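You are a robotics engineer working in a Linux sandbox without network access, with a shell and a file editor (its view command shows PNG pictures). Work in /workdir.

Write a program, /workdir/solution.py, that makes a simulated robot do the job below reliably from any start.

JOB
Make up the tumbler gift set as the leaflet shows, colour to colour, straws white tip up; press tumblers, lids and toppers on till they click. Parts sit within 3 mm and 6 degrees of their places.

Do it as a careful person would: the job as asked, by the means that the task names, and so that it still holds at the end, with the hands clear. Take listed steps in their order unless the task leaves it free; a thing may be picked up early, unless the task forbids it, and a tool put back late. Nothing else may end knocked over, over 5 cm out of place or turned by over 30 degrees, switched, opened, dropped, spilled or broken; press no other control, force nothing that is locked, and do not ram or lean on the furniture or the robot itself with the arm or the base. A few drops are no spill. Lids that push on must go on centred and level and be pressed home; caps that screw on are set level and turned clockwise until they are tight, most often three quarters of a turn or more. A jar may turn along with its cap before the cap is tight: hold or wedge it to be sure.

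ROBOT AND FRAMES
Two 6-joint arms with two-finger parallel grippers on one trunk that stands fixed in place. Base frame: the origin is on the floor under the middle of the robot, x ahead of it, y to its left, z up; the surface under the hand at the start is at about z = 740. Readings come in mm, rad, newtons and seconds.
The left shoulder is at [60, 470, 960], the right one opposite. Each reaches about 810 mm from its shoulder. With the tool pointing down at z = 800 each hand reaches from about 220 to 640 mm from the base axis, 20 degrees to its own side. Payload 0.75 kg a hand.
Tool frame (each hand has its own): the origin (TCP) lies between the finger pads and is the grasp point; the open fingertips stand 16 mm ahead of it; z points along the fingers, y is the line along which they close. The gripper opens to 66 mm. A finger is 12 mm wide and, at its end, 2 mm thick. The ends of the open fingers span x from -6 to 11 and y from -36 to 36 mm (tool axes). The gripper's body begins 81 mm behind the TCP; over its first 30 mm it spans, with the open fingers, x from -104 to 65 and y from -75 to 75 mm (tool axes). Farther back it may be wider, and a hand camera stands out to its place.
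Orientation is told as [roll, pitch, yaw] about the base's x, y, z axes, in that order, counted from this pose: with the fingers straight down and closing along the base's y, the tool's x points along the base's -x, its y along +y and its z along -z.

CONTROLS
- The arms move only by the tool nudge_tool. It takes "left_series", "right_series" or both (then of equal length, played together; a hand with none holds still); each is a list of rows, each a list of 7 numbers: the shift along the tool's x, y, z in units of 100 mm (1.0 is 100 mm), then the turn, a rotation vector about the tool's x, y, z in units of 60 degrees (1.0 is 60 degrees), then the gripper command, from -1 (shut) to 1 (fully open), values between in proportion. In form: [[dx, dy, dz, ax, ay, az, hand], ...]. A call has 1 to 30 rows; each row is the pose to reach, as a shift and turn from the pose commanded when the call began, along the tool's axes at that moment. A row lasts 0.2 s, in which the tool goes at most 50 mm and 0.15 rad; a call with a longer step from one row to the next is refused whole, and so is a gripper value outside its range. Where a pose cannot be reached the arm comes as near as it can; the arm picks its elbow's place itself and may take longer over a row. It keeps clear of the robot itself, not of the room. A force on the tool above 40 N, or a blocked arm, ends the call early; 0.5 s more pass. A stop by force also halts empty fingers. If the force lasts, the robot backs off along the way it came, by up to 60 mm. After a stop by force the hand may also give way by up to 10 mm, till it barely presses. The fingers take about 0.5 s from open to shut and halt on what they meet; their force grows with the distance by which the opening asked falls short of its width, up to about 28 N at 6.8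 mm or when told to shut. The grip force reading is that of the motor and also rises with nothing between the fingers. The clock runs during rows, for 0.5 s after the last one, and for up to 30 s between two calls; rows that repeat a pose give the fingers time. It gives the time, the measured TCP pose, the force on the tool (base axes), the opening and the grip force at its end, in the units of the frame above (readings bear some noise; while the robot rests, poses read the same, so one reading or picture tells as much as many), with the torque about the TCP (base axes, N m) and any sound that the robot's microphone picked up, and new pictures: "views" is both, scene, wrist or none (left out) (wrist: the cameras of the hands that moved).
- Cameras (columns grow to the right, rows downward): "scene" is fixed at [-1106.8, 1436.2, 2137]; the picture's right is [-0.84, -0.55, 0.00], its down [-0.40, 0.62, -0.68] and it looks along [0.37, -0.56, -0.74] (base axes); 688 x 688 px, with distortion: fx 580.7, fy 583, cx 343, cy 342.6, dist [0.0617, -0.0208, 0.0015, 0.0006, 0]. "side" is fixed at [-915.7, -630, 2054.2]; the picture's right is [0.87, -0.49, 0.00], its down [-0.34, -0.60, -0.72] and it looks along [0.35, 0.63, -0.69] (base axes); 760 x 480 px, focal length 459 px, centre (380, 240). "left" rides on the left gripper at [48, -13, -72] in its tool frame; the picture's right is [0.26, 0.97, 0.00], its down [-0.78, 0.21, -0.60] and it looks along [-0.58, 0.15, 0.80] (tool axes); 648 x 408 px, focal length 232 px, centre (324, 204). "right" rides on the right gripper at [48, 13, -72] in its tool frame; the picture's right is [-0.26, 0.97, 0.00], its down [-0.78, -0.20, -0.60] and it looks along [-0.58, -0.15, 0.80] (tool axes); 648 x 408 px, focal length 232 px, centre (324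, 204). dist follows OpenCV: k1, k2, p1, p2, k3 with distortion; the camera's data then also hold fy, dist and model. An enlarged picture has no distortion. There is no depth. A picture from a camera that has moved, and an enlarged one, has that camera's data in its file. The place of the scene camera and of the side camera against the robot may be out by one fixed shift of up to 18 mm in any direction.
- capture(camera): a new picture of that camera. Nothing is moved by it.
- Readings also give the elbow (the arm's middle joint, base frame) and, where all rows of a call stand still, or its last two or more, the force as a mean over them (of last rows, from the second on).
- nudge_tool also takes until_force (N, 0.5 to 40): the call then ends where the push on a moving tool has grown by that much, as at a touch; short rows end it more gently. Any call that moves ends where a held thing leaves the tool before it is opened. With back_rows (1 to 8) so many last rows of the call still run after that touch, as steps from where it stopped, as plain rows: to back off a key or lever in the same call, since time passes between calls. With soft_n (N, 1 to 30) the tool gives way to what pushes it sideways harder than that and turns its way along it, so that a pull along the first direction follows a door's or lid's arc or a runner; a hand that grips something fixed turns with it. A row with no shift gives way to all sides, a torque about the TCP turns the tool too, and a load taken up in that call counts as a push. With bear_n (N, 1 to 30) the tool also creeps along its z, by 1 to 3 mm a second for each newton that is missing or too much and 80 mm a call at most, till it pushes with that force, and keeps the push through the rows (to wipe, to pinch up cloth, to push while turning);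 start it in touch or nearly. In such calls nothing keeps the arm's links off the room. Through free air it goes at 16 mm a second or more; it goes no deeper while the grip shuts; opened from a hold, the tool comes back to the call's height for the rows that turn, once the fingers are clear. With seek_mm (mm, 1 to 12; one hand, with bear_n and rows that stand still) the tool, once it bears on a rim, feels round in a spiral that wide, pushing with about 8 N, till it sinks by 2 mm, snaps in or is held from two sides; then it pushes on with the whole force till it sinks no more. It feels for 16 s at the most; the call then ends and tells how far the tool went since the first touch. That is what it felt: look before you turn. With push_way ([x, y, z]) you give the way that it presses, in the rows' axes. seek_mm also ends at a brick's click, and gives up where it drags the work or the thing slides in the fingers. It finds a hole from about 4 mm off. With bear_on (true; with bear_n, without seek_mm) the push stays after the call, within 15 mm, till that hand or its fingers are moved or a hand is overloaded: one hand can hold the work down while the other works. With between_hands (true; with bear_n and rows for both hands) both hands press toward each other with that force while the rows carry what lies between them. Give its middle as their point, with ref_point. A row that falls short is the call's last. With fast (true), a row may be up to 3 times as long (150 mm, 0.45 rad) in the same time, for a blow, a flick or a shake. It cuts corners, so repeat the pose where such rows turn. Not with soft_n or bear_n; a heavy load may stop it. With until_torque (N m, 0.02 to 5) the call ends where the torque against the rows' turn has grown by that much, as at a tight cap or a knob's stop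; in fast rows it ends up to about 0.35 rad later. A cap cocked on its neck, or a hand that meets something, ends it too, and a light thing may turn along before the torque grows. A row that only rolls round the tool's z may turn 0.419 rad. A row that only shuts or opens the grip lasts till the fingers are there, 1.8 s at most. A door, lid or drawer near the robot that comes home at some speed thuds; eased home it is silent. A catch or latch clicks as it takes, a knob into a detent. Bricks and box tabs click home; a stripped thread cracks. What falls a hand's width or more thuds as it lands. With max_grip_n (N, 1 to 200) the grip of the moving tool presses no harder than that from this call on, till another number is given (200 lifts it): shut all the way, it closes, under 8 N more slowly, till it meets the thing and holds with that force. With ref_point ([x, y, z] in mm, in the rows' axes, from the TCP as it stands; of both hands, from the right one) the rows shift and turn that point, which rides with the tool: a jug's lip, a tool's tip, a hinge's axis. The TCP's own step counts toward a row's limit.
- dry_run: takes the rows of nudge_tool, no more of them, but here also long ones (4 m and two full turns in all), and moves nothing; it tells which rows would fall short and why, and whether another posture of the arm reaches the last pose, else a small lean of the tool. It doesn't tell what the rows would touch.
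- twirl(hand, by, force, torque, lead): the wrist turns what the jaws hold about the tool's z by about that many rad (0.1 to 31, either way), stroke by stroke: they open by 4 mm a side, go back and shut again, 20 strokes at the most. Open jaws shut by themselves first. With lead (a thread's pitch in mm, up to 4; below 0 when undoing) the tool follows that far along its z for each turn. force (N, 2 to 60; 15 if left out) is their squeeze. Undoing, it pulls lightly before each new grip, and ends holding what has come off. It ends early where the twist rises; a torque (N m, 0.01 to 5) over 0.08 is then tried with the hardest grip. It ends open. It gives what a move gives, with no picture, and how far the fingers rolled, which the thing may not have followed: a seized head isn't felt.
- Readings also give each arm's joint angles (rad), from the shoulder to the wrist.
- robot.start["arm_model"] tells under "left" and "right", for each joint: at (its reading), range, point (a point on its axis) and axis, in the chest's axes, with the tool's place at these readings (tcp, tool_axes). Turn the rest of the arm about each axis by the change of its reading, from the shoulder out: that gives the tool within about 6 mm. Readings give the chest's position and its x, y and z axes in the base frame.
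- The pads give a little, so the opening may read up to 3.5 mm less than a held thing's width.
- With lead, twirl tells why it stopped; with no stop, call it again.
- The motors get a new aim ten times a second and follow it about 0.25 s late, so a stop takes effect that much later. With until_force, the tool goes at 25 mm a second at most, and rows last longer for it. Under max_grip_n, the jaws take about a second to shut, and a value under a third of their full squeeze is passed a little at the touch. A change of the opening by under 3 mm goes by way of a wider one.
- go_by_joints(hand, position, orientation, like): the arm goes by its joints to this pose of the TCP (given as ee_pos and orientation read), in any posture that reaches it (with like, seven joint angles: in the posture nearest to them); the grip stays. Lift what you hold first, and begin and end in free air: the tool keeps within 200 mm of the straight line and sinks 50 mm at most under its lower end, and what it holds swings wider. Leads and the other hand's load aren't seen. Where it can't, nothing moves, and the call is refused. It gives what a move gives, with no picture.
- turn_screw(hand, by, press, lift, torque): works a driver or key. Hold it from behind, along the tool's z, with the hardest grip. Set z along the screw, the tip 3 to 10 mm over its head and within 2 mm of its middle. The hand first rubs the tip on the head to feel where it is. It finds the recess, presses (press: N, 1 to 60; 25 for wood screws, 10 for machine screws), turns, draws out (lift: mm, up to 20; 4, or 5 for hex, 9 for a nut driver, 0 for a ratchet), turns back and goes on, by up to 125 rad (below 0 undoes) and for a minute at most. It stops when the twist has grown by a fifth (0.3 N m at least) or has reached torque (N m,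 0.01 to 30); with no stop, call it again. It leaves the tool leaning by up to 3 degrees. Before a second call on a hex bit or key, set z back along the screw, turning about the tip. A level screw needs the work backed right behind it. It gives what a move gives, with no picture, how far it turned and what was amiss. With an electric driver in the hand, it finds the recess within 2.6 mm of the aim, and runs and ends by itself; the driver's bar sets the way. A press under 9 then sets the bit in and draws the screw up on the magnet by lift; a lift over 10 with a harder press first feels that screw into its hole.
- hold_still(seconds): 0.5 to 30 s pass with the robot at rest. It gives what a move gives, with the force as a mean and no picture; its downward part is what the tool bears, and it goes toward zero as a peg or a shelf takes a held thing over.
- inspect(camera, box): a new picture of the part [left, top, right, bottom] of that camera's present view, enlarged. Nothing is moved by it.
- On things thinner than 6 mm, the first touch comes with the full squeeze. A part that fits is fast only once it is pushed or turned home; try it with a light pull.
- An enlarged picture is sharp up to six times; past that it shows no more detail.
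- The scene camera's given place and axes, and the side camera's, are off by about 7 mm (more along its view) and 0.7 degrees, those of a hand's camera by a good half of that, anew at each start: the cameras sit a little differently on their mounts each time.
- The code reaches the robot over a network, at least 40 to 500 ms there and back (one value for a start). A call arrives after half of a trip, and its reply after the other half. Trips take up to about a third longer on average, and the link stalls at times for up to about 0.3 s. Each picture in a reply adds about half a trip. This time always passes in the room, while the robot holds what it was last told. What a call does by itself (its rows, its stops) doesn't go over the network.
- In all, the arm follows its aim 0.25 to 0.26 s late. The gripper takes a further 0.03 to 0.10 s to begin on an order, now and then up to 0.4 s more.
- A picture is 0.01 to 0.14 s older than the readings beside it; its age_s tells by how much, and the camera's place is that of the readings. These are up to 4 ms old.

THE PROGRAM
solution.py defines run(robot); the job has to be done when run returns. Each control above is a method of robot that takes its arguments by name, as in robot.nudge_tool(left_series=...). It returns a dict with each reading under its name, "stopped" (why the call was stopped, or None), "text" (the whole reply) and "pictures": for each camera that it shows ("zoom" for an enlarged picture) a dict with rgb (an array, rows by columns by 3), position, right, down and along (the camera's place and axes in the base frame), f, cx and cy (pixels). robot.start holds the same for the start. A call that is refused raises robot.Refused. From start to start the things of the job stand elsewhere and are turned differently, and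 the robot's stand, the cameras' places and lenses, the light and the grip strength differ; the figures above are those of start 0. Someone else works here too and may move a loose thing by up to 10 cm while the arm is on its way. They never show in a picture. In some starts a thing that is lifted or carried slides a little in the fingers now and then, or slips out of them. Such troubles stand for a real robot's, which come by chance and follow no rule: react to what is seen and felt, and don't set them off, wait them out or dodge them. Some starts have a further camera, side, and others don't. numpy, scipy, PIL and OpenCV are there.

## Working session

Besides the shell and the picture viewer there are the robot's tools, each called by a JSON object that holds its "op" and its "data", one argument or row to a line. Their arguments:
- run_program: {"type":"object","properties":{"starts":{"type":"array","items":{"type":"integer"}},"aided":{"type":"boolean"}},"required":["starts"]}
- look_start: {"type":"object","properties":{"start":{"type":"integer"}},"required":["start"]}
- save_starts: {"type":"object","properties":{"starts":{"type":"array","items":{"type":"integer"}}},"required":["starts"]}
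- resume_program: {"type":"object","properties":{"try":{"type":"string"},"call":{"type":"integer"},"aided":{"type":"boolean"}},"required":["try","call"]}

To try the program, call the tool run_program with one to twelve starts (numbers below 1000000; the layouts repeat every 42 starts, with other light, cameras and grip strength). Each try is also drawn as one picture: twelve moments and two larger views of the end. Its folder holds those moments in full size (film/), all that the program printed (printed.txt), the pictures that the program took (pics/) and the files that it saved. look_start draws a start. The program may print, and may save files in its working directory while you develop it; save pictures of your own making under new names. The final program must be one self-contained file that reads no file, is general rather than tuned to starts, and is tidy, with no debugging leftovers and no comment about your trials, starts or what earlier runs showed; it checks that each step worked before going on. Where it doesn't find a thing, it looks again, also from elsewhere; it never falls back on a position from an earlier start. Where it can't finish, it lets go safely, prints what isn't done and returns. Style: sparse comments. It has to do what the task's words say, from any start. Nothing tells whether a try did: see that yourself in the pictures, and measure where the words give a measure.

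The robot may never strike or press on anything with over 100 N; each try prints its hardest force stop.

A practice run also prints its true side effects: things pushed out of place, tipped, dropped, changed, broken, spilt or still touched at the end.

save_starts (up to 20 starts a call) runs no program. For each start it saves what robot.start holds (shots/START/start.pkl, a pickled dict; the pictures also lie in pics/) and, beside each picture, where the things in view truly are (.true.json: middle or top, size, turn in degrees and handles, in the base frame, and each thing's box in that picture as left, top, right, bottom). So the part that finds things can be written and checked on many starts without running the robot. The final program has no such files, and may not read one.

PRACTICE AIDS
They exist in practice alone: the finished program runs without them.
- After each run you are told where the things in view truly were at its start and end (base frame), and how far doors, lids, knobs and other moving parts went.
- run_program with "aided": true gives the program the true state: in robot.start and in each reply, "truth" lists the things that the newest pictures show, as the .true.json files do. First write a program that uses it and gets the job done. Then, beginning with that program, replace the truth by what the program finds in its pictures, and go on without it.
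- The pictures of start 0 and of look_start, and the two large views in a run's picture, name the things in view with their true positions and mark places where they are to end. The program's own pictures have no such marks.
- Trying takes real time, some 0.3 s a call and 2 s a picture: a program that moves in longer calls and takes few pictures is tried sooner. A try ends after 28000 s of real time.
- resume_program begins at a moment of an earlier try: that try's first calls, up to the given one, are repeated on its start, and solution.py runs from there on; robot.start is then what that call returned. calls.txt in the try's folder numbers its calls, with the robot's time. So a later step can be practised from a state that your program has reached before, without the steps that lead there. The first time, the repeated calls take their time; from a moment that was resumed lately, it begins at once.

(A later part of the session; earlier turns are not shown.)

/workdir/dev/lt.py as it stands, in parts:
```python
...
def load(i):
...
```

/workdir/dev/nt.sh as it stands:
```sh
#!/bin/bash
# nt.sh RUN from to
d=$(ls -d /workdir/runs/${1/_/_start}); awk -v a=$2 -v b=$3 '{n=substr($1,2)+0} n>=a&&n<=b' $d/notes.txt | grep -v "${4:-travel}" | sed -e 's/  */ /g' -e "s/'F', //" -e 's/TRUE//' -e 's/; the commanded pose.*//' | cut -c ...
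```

```bash
cd /workdir; dev/nt.sh 012_13 229 279 "travel" | cut -c1-170; dev/nt.sh 012_13 630 652 | cut -c1-200; dev/nt.sh 012_6 645 680 | cut -c1-200
```

```text
[229] left est off [-0.3 -0. -0.2] lean [ 0.2 -0.2] click ([-2.1, 2.3, -2.1], 0.1) 65.9  [497.0, 16.0, 831.0] z[766.0, 896.0] tilt 0 base [497.0, 16.0, 775.0] z[762.0, 78
[229] home? purple tumbler aside 0.3 high -0.2 lean 0.3 True [-0.2 -0.3 64.8]
[229] later pink lid 0.3 []
[229] later teal lid 0.3 []
[229] later purple lid 1.5 []
[229] later pink topper 1.0 []
[229] later teal topper 0.5 []
[229] later purple topper 0.4 []
[229] teal tumbler: left cost 0.3 tilt 10 yaw -50 h 109 axis z 1.00 None None
[232] look l f523 teal tumbler 225 0.77 0
[234] look l f492 teal tumbler 219 0.81 1
[234] servo [0.1 1.5 0.6]
[236] look l f412 teal tumbler 202 0.81 0
[236] servo [-0.7 0.7 0. ]
[237] gap 52.7 ([0.0, -0.5, 0.2], 33.6)
[239] retry Fit(seen=171, share=np.float64(0.39766081871345027), surprise=np.float64(0.811437804466565))
[239] look l f232 teal tumbler 171 0.40 1 !!
[239] held cost 0.4 tilt 10 h 109 None None None
[241] retry Fit(seen=142, share=np.float64(0.323943661971831), surprise=np.float64(0.2129871990367888))
[241] look l f232 teal boot 2 0.00 0 !! | teal tumbler 142 0.32 0 !!
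[241] observe cost 7.3 doubt 11.6 at 140
[243] retry Fit(seen=148, share=np.float64(0.30405405405405406), surprise=np.float64(0.30271646263677066))
[243] look l f352 teal boot 16 0.88 0 | teal tumbler 148 0.30 0 !!
[244] retry Fit(seen=107, share=np.float64(0.3925233644859813), surprise=np.float64(0.859248983065785))
[244] look r f598 teal boot 8 0.62 0 | teal tumbler 107 0.39 1 !!
[244] MISHAP teal tumbler: the teal tumbler is not where it was
[246] held cost 0.4 tilt 10 h 109 None None None
[249] retry Fit(seen=143, share=np.float64(0.3076923076923077), surprise=np.float64(0.14510594810006577))
[249] look l f232 teal boot 1 0.00 0 !! | teal tumbler 143 0.31 0 !!
[249] observe cost 8.5 doubt 17.4 at 140
[251] retry Fit(seen=147, share=np.float64(0.32653061224489793), surprise=np.float64(0.03106244724204878))
[251] look l f352 teal boot 10 1.00 0 | teal tumbler 147 0.33 0 !!
[252] look r f481 teal boot 33 0.45 0 | teal tumbler 76 0.47 1
[252] observe cost 7.7 doubt 3.0 at -162
[255] retry Fit(seen=149, share=np.float64(0.3087248322147651), surprise=np.float64(0.34904230836319966))
[255] look l f357 teal boot 11 1.00 0 | teal tumbler 149 0.31 0 !!
[256] look r f482 teal boot 12 0.42 1 !! | teal tumbler 49 0.67 0
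[256] observe cost 8.3 doubt 2.8 at 86
[259] retry Fit(seen=152, share=np.float64(0.3092105263157895), surprise=np.float64(1.4365892296615999))
[259] look l f357 teal boot 12 1.00 0 | teal tumbler 152 0.31 1 !!
[260] look r f487 teal boot 32 0.47 1 | teal tumbler 72 0.61 1
[262] retry Fit(seen=148, share=np.float64(0.32432432432432434), surprise=np.float64(0.2869299045894706))
[262] look l f366 teal boot 14 1.00 1 | teal tumbler 148 0.32 0 !!
[263] look r f518 teal boot 19 0.47 3 | teal tumbler 67 0.69 1
[264] servo [ 1.3 -1.1 8.2]
[265] servo [-1.4 -0.5 -0.7]
[266] servo [-1.1 -0.2 -0.6]
[267] servo [ 1.4 -0.4 0.7]
[269] above est off [-0.9 0.4 24.9] lean [ 0.2 -0.1] ([-8.5, 7.3, -4.6], 32.6) 52.0  [528.0, 97.0, 841.0] z[775.0, 906.0] tilt 0 base [529.0, 97.0, 775.0] z[762.0, 788.0]
[271] in est off [ 0.8 -0.7 17.5] lean [0. 0.1] ([8.6, -5.8, 0.9], 32.9) 52.0  [530.0, 96.0, 833.0] z[768.0, 898.0] tilt 0 base [530.0, 96.0, 775.0] z[762.0, 788.0] t0
[272] TEXT None ['heard: snap']
[273] down est off [ 7.4 -6.1 15.9] lean [-1.5 1.2] click ([7.9, -6.9, 10.2], 32.6) 52.0  [531.0, 94.0, 832.0] z[766.0, 898.0] tilt 2 base [530.0, 96.0, 776.0] z[761.0, 7
[277] look l f511 teal boot 27 0.11 6 !! | teal tumbler 166 0.77 1
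[278] look r f642 teal boot 17 0.88 4 | teal tumbler 186 0.70 0
[279] left est off [-1.3 0.1 -0.1] lean [ 0.3 -0.3] click ([12.8, -10.3, 3.0], 0.0) 65.8  [528.0, 98.0, 831.0] z[766.0, 896.0] tilt 0 base [528.0, 98.0, 775.0] z[762.0, 7
[279] home? teal tumbler aside 1.2 high -0.1 lean 0.4 True [-0.9 -0.2 64.9]
[279] later pink lid 0.3 []
[279] later teal lid 0.3 []
[279] later purple lid 1.6 []
[279] later pink topper 1.0 []
[279] later teal topper 0.5 []
[279] later purple topper 0.4 []
[279] pink tumbler: left cost 0.0 tilt 10 yaw 10 h 109 axis z 1.00 None None
[631] look r f232 purple straw 36 0.97 0 | purple topper 38 0.92 0
[631] observe cost 5.3 doubt 1.3 at -140
[633] look r f426 purple straw 48 1.00 4 | purple topper 67 0.90 0
[634] look l f950 purple straw 46 0.98 0 | purple topper 38 1.00 0
[636] look r f413 purple straw 34 0.91 0 | purple topper 62 0.92 0
[637] look l f1086 purple straw 52 0.96 0 | purple topper 42 1.00 2
[638] servo [-0.2 0.1 -5.9]
[639] servo [-0.1 -0.3 -2.6]
[640] servo [ 0.9 -0.1 0.7]
[641] above est off [ 1. -0.1 14.2] lean [-0.2 0. ] ([9.1, 7.2, 1.9], 32.7) 22.1  [499.0, 18.0, 958.0] z[946.0, 971.0] tilt 0 base [498.0, 18.0, 861.0] z[778.0, 943.0] t0
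[643] in est off [-0.4 1.4 5.6] lean [-0. -0.2] ([6.8, 7.7, 2.0], 32.9) 22.1  [498.0, 19.0, 951.0] z[938.0, 964.0] tilt 0 base [497.0, 17.0, 861.0] z[778.0, 943.0] t1
[644] TEXT None ['heard: snap']
[645] down est off [ 1.3 0.1 -0.3] lean [-0.3 -0.3] click ([5.6, 6.0, 1.0], 33.2) 22.1  [499.0, 18.0, 945.0] z[933.0, 958.0] tilt 1 base [498.0, 16.0, 860.0] z[778.0, 943.0] t1
[649] look r f465 purple straw 0 0.00 0 !! | purple topper 73 0.97 1
[650] look l f1096 purple straw 18 0.83 3 | purple topper 89 0.96 1
[651] left est off [-0.2 0.5 -0.2] lean [1.2 0.9] click ([0.6, 1.4, -0.1], 0.1) 38.9  [498.0, 19.0, 946.0] z[933.0, 959.0] tilt 2 base [497.0, 16.0, 861.0] z[778.0, 943.0] t2
[651] home? purple topper aside 0.7 high -0.2 lean 1.5 True [ 0.8 1.6 13.3]
[651] teal topper: right cost 2.6 tilt -0 yaw 30 h 15 axis z 1.00 [318. -42. 742.] None
[646] in est off [-1.1 -0.7 3.7] lean [0.2 0. ] ([-3.8, -3.0, -2.1], 24.1) 22.2  [539.0, -130.0, 950.0] z[937.0, 963.0] tilt 0 base [541.0, -129.0, 861.0] z[778.0, 943.0] t1
[648] down est off [0.1 0.4 0.7] lean [-0.1 -0.2] ([2.0, 1.4, 1.7], 24.6) 22.2  [541.0, -129.0, 947.0] z[934.0, 959.0] tilt 1 base [541.0, -128.0, 861.0] z[778.0, 943.0] t1
[649] TEXT None ['heard: snap']
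[649] pushed [-1. -1.4 -0. ] ([1.7, 2.9, 9.8], 24.2)
[650] pressed est off [-1. -1.3 -1.2] lean [0.3 0.3] click ([1.7, 2.9, 9.8], 24.2) 22.2  [539.0, -130.0, 945.0] z[932.0, 958.0] tilt 1 base [541.0, -129.0, 860.0] z[777.0, 943.0] t1
[654] look r f509 purple straw 0 0.00 0 !! | purple topper 71 0.80 1
[655] look l f1120 purple straw 16 1.00 3 | purple topper 87 0.92 1
[656] left est off [ 0.2 0.4 -0.2] lean [-1.3 -1.2] click ([-6.1, -2.8, -4.1], 0.1) 39.3  [539.0, -130.0, 946.0] z[933.0, 959.0] tilt 2 base [541.0, -129.0, 861.0] z[778.0, 943.0] t2
[656] home? purple topper aside 0.1 high -0.2 lean 1.8 True [-1.4 -1.3 13.2]
[659] look r f497 purple topper 64 0.83 0
[661] look r f440 purple topper 71 0.76 0
[661] servo [-0.2 -0.2 1.6]
[663] look r f387 purple topper 70 0.91 0
[663] servo [ 1. -0.7 0.3]
[664] gap 22.5 ([4.0, 3.4, 0.6], 23.8)
[668] look r f498 purple straw 0 0.00 0 !! | purple topper 68 0.87 0
[669] left est off [0.9 0.4 0.6] lean [0. 0.5] click ([-2.6, -1.5, -2.9], 0.1) 39.6  [541.0, -129.0, 946.0] z[933.0, 958.0] tilt 1 base [540.0, -129.0, 861.0] z[778.0, 943.0] t1
[669] home? purple topper aside 1.1 high 0.6 lean 0.5 True [-0.3 -0.6 14.1]
[678] review stand ['99 0.92 0', '109 0.90 0', '26 0.81 0', '87 0.93 0']
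[678] review pink boot ['9 0.89 0', '6 0.67 0', '0 0.00 0', '9 0.78 0']
[678] review teal boot ['8 0.75 0', '8 0.62 0', '0 0.00 0', '14 0.79 0']
[678] review purple boot ['7 0.71 0', '7 1.00 0', '7 0.57 0', '3 0.00 0']
[678] review pink tumbler ['65 0.65 0', '42 0.93 0', '3 0.00 0', '66 0.62 1']
[678] review teal tumbler ['42 0.74 0', '64 0.77 1', '25 0.64 0', '64 0.59 0']
[678] review purple tumbler ['40 0.68 0', '66 0.67 0', '65 0.68 1', '21 0.81 0']
[678] review pink lid ['39 1.00 0', '36 1.00 0', '21 1.00 0', '56 0.98 0']
[678] review teal lid ['43 0.98 0', '46 1.00 0', '32 0.84 0', '46 1.00 0']
[678] review purple lid ['32 1.00 0', '53 0.96 0', '57 0.96 0', '34 0.94 0']
[678] review pink straw ['14 0.71 0', '4 0.00 0', '4 0.00 0', '14 0.71 0']
[678] review purple straw ['4 0.00 0', '14 0.86 0', '11 0.82 0', '4 0.00 0']
[678] review pink topper ['37 1.00 0', '39 0.97 0', '37 0.95 0', '42 1.00 0']
[678] review purple topper ['39 0.95 1', '35 0.97 0', '46 0.98 1', '38 0.97 0']
```

```bash
cd /workdir; export OMP_NUM_THREADS=1 OPENBLAS_NUM_THREADS=1; python3 dev/rep.py 012_13 236 239 243 244 252 260 | cut -c1-200; python3 - <<'E'
import pickle
D=pickle.load(open('/workdir/runs/012_start13/log.pkl','rb'))
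for i in range(234,270):
    o=D['log'][i][2]
    for t in o.get('truth') or []:
        if t['name']=='teal skinny tumbler' and 'left_ee_pos' in o: print(i+1,t['centre'],t['tilt'],o['left_ee_pos'])
E
```

```text
236 [('teal tumbler', Fit(seen=202, share=np.float64(0.8118811881188119), surprise=np.float64(0.3761841101054054)))]
239 [('teal tumbler', Fit(seen=171, share=np.float64(0.39766081871345027), surprise=np.float64(0.811437804466565)))]
243 [('teal boot', Fit(seen=16, share=np.float64(0.875), surprise=np.float64(0.07859036403050965))), ('teal tumbler', Fit(seen=148, share=np.float64(0.30405405405405406), surprise=np.float64(0.3027164
244 [('teal boot', Fit(seen=8, share=np.float64(0.625), surprise=np.float64(0.012134630837688471))), ('teal tumbler', Fit(seen=107, share=np.float64(0.3925233644859813), surprise=np.float64(0.85924898
252 [('teal boot', Fit(seen=33, share=np.float64(0.45454545454545453), surprise=np.float64(0.23296741520070371))), ('teal tumbler', Fit(seen=76, share=np.float64(0.47368421052631576), surprise=np.floa
260 [('teal boot', Fit(seen=32, share=np.float64(0.46875), surprise=np.float64(0.6872683784911192))), ('teal tumbler', Fit(seen=72, share=np.float64(0.6111111111111112), surprise=np.float64(0.66820246
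235 [360.0, 161.0, 805.0] 0 [358.8, 159.1, 862.5]
237 [360.0, 160.0, 805.0] 0 [359.2, 158.2, 862.8]
238 [359.0, 160.0, 811.0] 0 [357.8, 157.9, 891.2]
240 [531.0, 97.0, 855.0] 0 [531.5, 94.6, 935.7]
242 [531.0, 97.0, 856.0] 0 [531.4, 94.5, 936.6]
245 [531.0, 97.0, 856.0] 0 [531.4, 94.4, 937.0]
246 [531.0, 96.0, 855.0] 0 [530.7, 92.9, 935.9]
247 [530.0, 96.0, 856.0] 0 [530.0, 93.6, 936.4]
248 [530.0, 96.0, 857.0] 0 [529.4, 93.7, 937.9]
250 [530.0, 96.0, 858.0] 0 [530.0, 93.4, 938.8]
253 [530.0, 95.0, 859.0] 0 [529.9, 93.3, 939.6]
254 [531.0, 95.0, 859.0] 0 [529.9, 93.2, 939.8]
257 [531.0, 95.0, 860.0] 0 [530.0, 93.1, 940.0]
258 [531.0, 95.0, 860.0] 0 [530.0, 93.1, 940.1]
261 [530.0, 95.0, 849.0] 1 [528.6, 93.5, 929.8]
264 [531.0, 95.0, 850.0] 1 [529.6, 93.3, 929.9]
265 [528.0, 96.0, 840.0] 0 [527.1, 93.7, 920.8]
266 [528.0, 96.0, 840.0] 0 [527.4, 94.0, 920.9]
267 [531.0, 96.0, 842.0] 1 [529.8, 93.9, 922.3]
268 [528.0, 97.0, 841.0] 0 [528.0, 94.4, 920.9]
270 [530.0, 96.0, 833.0] 0 [529.4, 93.9, 913.6]
```

View /workdir/pics/m.png

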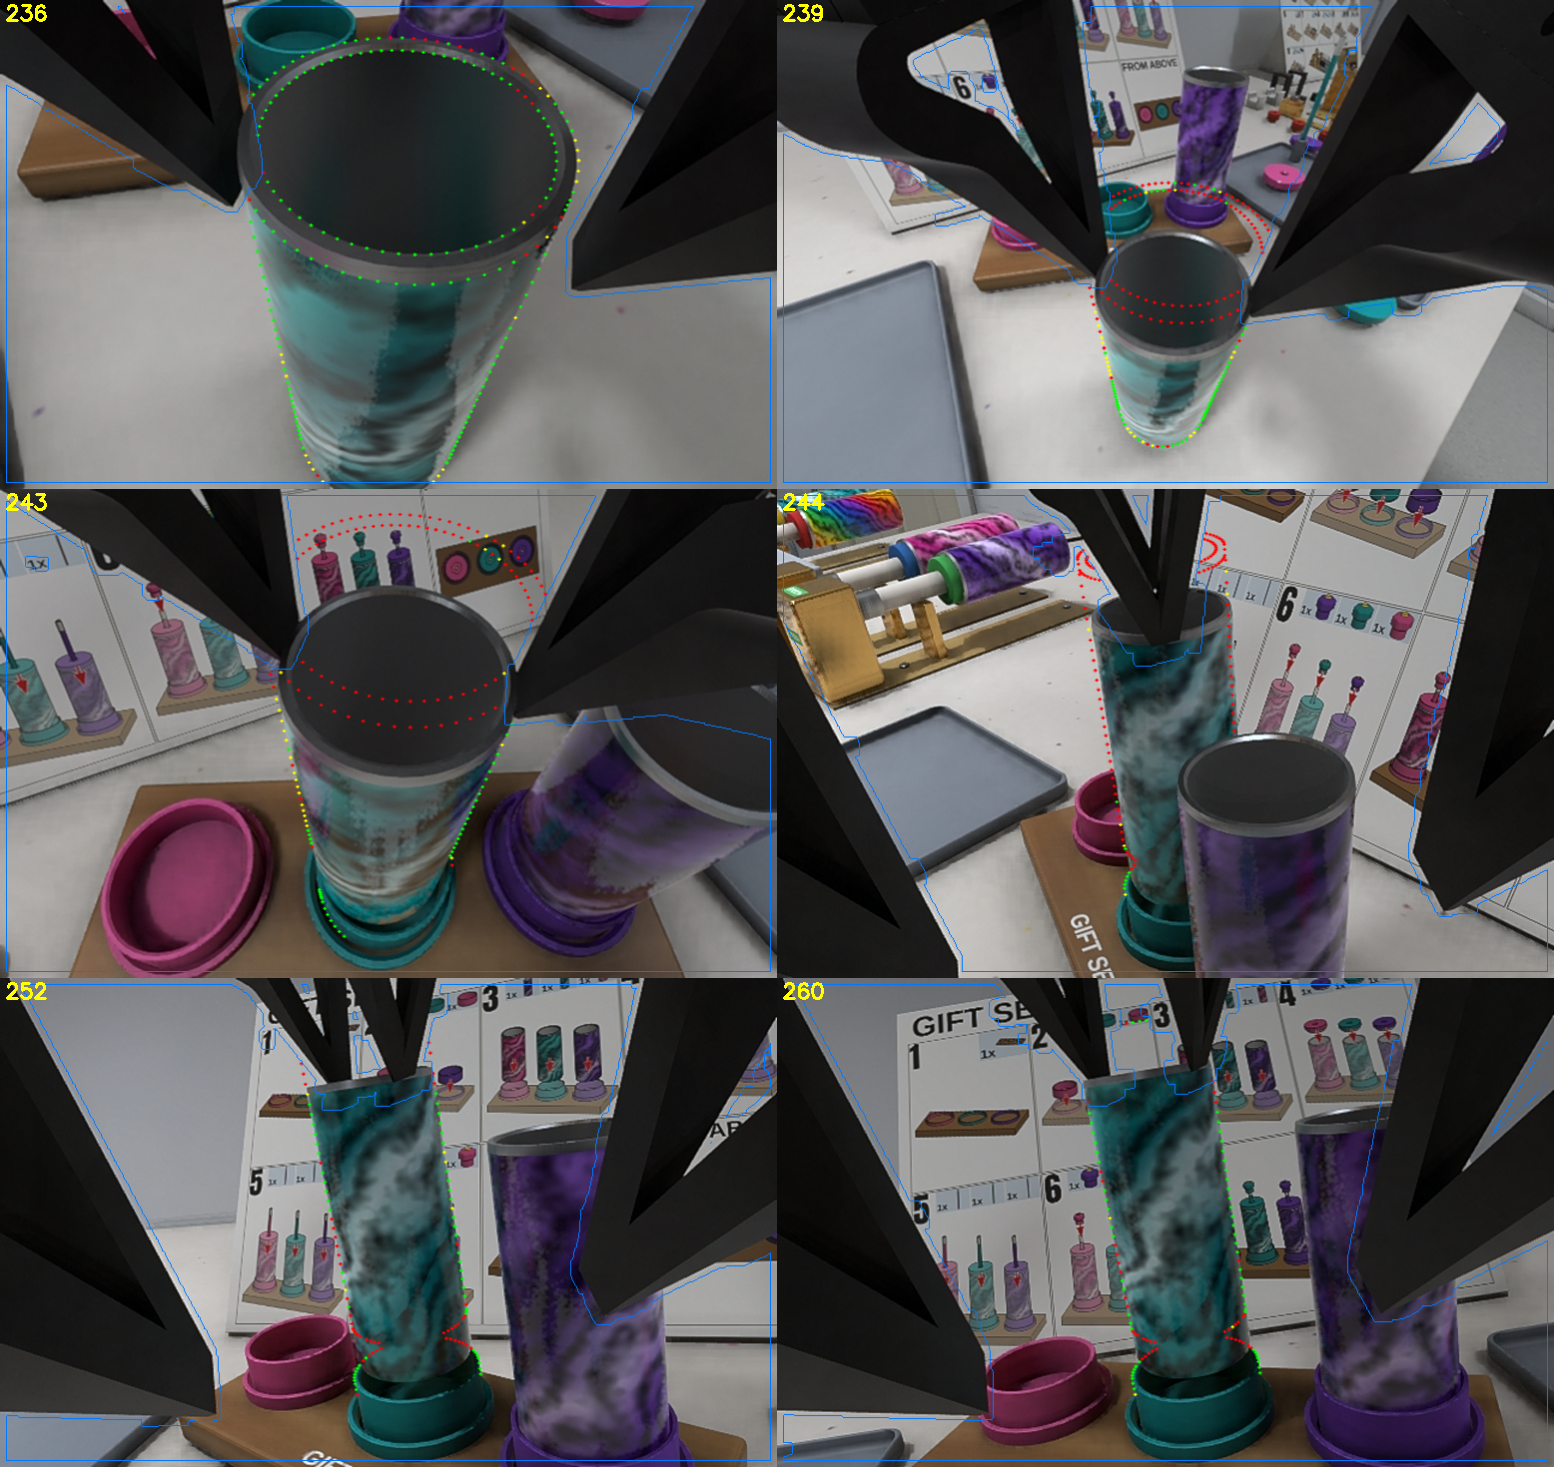

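```bash
cd /workdir; wc -l dev/src/*; cat dev/src/5_pilot*
```

```text
   192 dev/src/1_kin.py
   554 dev/src/2_vision.py
   253 dev/src/3_find.py
   177 dev/src/4_motion.py
   225 dev/src/5_pilot.py
   204 dev/src/6_scout.py
   280 dev/src/7_plan.py
   477 dev/src/8_job.py
  2362 total


def strain(q):
    """How ill a posture suits fine work; inf where the arm cannot take it."""
    cost = (4 * ramp(q[..., 2], 0.8, 0.42) ** 2 + 4 * ramp(q[..., 4], 0.6, 0.24) ** 2
            + 0.5 * q[..., 3] ** 2 + 0.35 * q[..., 5] ** 2)
    return np.where(within_limits(q) & (q[..., 2] > 0.42), cost, np.inf)


YAWS = np.arange(-180, 180, 10) * DEG
CRUISE = 1040.0


class Pilot:
    """Moves the hands about the bench without touching anything, and looks with their cameras."""

    def __init__(self, robot):
        self.robot = robot
        self.driver = Driver(robot)
        self.arms = self.driver.arms
        self.world = World(self.arms)
        self.terrain = Terrain.unseen()
        self.parked = set()
        self.bound_for, self.retreats = {}, {}
        self.cautions = []

    def other(self, arm):
        return self.arms[arm is self.arms[0]]

    def held(self, arm):
        return next((thing for thing in self.world.things if thing.holder is arm), None)

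    def blocks(self, ignore=()):
        found = TRUNK + self.cautions
        found += [Block(*thing.last[:2], thing.last[2] + thing.height / 2, thing.radius + 5)
                  for thing in self.world.things if thing.p is None and thing.last is not None]
        for thing in self.world.known():
            if thing.holder or thing in ignore:
                continue
            p, R = self.world.pose(thing)
            if thing.kind == 'stand':
                found.append(Block(*p[:2], p[2] + 22, 0, bearing(R[:, 0]), 130, 61))
                found += [Block(*(p + R[:, 0] * ring.x)[:2], p[2] + ring.top, ring.radius) for ring in thing.pieces]
            else:
                lean = R[:, 2] * thing.height / 2
                top = p[2] + max(2 * lean[2], 0) + thing.radius * norm(R[:2, 2])
                found.append(Block(*(p + lean)[:2], top, thing.radius, bearing(lean), norm(lean[:2])))
        return found

    def hull(self, arm):
        """Points on the hand and on what it holds, in tool axes."""
        points, thing = [finger_points(arm.gap), finger_points(max(arm.gap, arm.jaws)), arm.body], self.held(arm)
        if thing:
            p, R = self.world.local(thing)
            ring = spin(2, np.arange(12) * np.pi / 6)[..., 0] * thing.radius
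            points += [p + (ring + z * UP) @ R.T for z in np.linspace(0, thing.height, int(thing.height / 20) + 2)]
        return np.unique(np.vstack(points), axis=0)

    def from_arm(self, arm, points):
        """Distance of points from an arm, where it stands and where it is about to go."""
        chain = self.world.chain(arm, np.array([arm.q] + self.bound_for.get(arm, [])))
        hand, links = (cKDTree(part.reshape(-1, 3)).query(points, distance_upper_bound=150)[0]
                       for part in (placed(chain, self.hull(arm)), link_points(chain)))
        return np.minimum(hand - 6, links - LINK_RADIUS)

    def clearance(self, points, ignore=()):
        return np.minimum(distances(points, self.blocks(ignore)), points[..., 2] - TRAY_FLOOR)

    def path_room(self, arm, path):
        chain = self.world.chain(arm, path)
        room = 60
        for points, radius in ((placed(chain, self.hull(arm)), 0), (link_points(chain), LINK_RADIUS)):
            nearest = np.min([self.clearance(points), self.terrain.clearance(points),
                              self.from_arm(self.other(arm), points)], 0)
            room = np.minimum(room, nearest.min(-1) - radius)
        return room

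    def grip_pose(self, arm):
        p, R = self.world.tool(arm)
        return p + R @ GRIP, R

    def reading_for(self, arm, point, R):
        q = self.world.joints(arm, point - R @ GRIP, R)
        if not np.isfinite(q).all():
            raise Mishap(f'the {arm.name} hand cannot reach there')
        return q

    def line(self, arm, points, R, step=10.0, free=True):
        """Move the grasp point along straight lines through the given points."""
        start, axes = self.grip_pose(arm)
        path = []
        for point in np.reshape(points, (-1, 3)):
            turn = rotvec(R @ axes.T)
            shares = eased(int(max(1.5 * norm(point - start) / step, 1.5 * norm(turn) / 0.06)) + 2)
            path.append(self.reading_for(arm, start + np.outer(shares, point - start),
                                         rotation(np.outer(shares, turn)) @ axes))
            start, axes = point, R
        self.parked.discard(arm)
        self.driver.follow(arm, np.vstack(path), free)

    def raised(self, arm, q, height, pull=0):
        """The pose q at least so high, and drawn in towards the shoulder by `pull` or as far as need be."""
        chain = forward(arm.side, q)
        inward = unit((shoulder(arm.side) - chain.p) * [1, 1, 0])
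        points = chain.p + UP * max(height - chain.p[2], 0) + np.outer(pull + np.arange(0, 200, 10), inward)
        options = inverse(arm.side, points, chain.R)
        options = options[within_limits(options) & (options[:, 2] > 0.4)]
        return options[0] if len(options) and (pull or height > chain.p[2]) else q

    def regain(self, arm):
        """After a stop, the arm's command is known again only by an absolute move."""
        if not arm.in_step:
            self.driver.jump(arm, self.raised(arm, arm.q, forward(arm.side, arm.q).p[2] + 5))

    def travel(self, arm, q):
        """Go to the readings q by the shortest way that keeps clear of everything."""
        self.parked.discard(arm)
        self.retreats.pop(arm, None)
        self.regain(arm)
        ends = self.path_room(arm, np.array([arm.q, q]))
        low = forward(arm.side, np.array([arm.q, q])).p[:, 2].min() - 1
        best = -np.inf, None
        detours = itertools.product(np.arange(0, max(1200 - low, 60), 30), (0, 80, 160))
        for lift, pull in sorted(detours, key=sum):
            stops = [arm.q, self.raised(arm, arm.q, low + lift), self.raised(arm, arm.q, low + lift, pull),
                     self.raised(arm, q, low + lift, pull), self.raised(arm, q, low + lift), q]
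            legs = [(a, b) for a, b in zip(stops, stops[1:]) if abs(a - b).max() > 0]
            dense = np.vstack([swept(arm.side, a, b, 0.5) for a, b in legs])
            points = forward(arm.side, dense).p
            aside = norm((points[:, None] - points[[0, -1]])[..., :2])
            wanted = (np.where(ends < 0, ends * ramp(aside, 25, 10), ends) - 3 + 0.12 * aside).min(1).clip(max=24)
            spare = (self.path_room(arm, dense) - wanted).min()
            if spare > -18 and spare - (lift + pull) / 60 > best[0]:
                best = spare - (lift + pull) / 60, legs
                note = f'  travel {arm.name} lift {lift:.0f} pull {pull} spare {spare:.0f} ends'  #D
            if spare >= -1:
                best = 0, legs
                note = f'  travel {arm.name} lift {lift:.0f} pull {pull} spare {spare:.0f} ends'  #D
                break
        DBG.note(note if best[1] else 'no way', ends)  #D
        if not best[1]:
            raise Mishap(f'there is no clear way for the {arm.name} arm')
        pace = 0.7 if self.held(arm) else 1.0
        self.driver.follow(arm, np.vstack([swept(arm.side, a, b, pace) for a, b in best[1]]))

    def park(self, arm):
        if arm not in self.parked:
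            arm.jaws = arm.jaws if self.held(arm) else OPEN
            self.travel(arm, self.reading_for(arm, np.array([330, -500.0 * arm.side, CRUISE]), attitude(0, 0)))
            self.parked.add(arm)

    def vantage(self, arm, point, wish, ignore=()):
        """Cost and readings of the best pose for seeing a point.

        `wish` rates the line of sight: its heading, slope, length and angle from the fingers.
        """
        yaw, tilt, gaze, reach = (a.ravel() for a in np.meshgrid(
            YAWS, np.arange(-10, 61, 10) * DEG, np.array([10, 17, 24, 31, 40]) * DEG,
            [170, 220, 280, 340, 400, 480, 580]))
        R = attitude(yaw, tilt)
        ray = (R @ unit(np.c_[-np.sin(gaze), 0 * gaze - 0.13 * arm.side, np.cos(gaze)])[..., None])[..., 0]
        q = self.world.joints(arm, point - reach[:, None] * ray - R @ camera_mount(arm.side)[0], R)
        cost = wish(bearing(ray), -np.arcsin(ray[:, 2]), reach, gaze) + 0.4 * strain(q)
        order = np.argsort(cost)[:min(np.isfinite(cost).sum(), 600)]
        shares = np.linspace(0.15, 0.9, 16)
        best = np.inf, None
        for chunk in (order[k:k + 40] for k in range(0, len(order), 40)):
            if cost[chunk[0]] > best[0]:
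                break
            sight = point - ((1 - shares)[:, None] * (reach[:, None] * ray)[chunk, None])
            hiding = np.minimum(distances(sight, self.blocks(ignore)), self.from_arm(self.other(arm), sight))
            room = self.path_room(arm, q[chunk])
            total = cost[chunk] + 6 * ramp((hiding / shares).min(1), 25, -10) + 3 * ramp(room, 50, 25)
            total[room < 25] = np.inf
            best = min(best, (total.min(), q[chunk[total.argmin()]]), key=lambda option: option[0])
        return best

    def picture(self, arm, subjects=()):
        """A picture from the arm's camera, enlarged about the given points."""
        world = self.world
        for each in self.arms:
            world.drift(each, each.q)
        p, R = world.camera(arm, arm.q)
        whole = self.robot.start['pictures'][arm.name]
        size = np.array(whole['rgb'].shape[1::-1])
        d = (np.reshape(subjects, (-1, 3)) - p) @ R
        if len(d) and d[:, 2].min() > 20:
            uv = np.clip([whole['cx'], whole['cy']] + whole['f'] * d[:, :2] / d[:, 2:], 0, size)
            share = max(((np.ptp(uv, axis=0) + 24) / size).max(), whole['f'] / d[:, 2].mean() / 4, 0.2)
            if share < 0.85:
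                half = share * size / 2
                middle = np.clip((uv.min(0) + uv.max(0)) / 2, half, size - half)
                box = np.r_[middle - half, middle + half].round().astype(int).tolist()
                return world.view(arm, self.driver.call('inspect', camera=arm.name, box=box)['pictures']['zoom'])
        return world.view(arm, self.driver.call('capture', camera=arm.name)['pictures'][arm.name])

    def look(self, arm, things, subjects=(), others=3):
        """Fit the given things, and a few of their neighbours, to a new picture."""
        world = self.world
        view = self.picture(arm, subjects)
        DBG.look(self, view, things)  #D
        fits = {thing: world.fit(view, thing) for thing in things}
        for thing, fit in fits.items():
            if thing.holder and fit.seen >= 8 and not matches(fit):
                DBG.note('  retry', fit)  #D
                before = world.P.copy()
                world.loosen(thing, [5, 0.5, 5, 1, 8, 1], thing.grasped)
                slid = world.fit(view, thing, 0.6)
                if matches(slid, 0.6):
                    fits[thing] = slid
                else:
                    world.P = before
                    world.loosen(thing, [1.5, 0.3, 1.5, 0.5, 3, 0.5], thing.grasped)
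        self.align(view, others, things)
        DBG.looked(self, view, fits)  #D
        return fits

    def align(self, view, count, done=()):
        """Fit the nearest things that stand in a picture, which also tells where the camera is."""
        world = self.world
        near = {thing: norm(world.pose(thing)[0] - view.p) for thing in world.known()
                if not thing.holder and thing.kind != 'socket' and thing not in done}
        for thing in sorted(near, key=near.get):
            if count and near[thing] < 550 and view.sees(world.solid(thing)).any():
                count -= matches(world.fit(view, thing))
```

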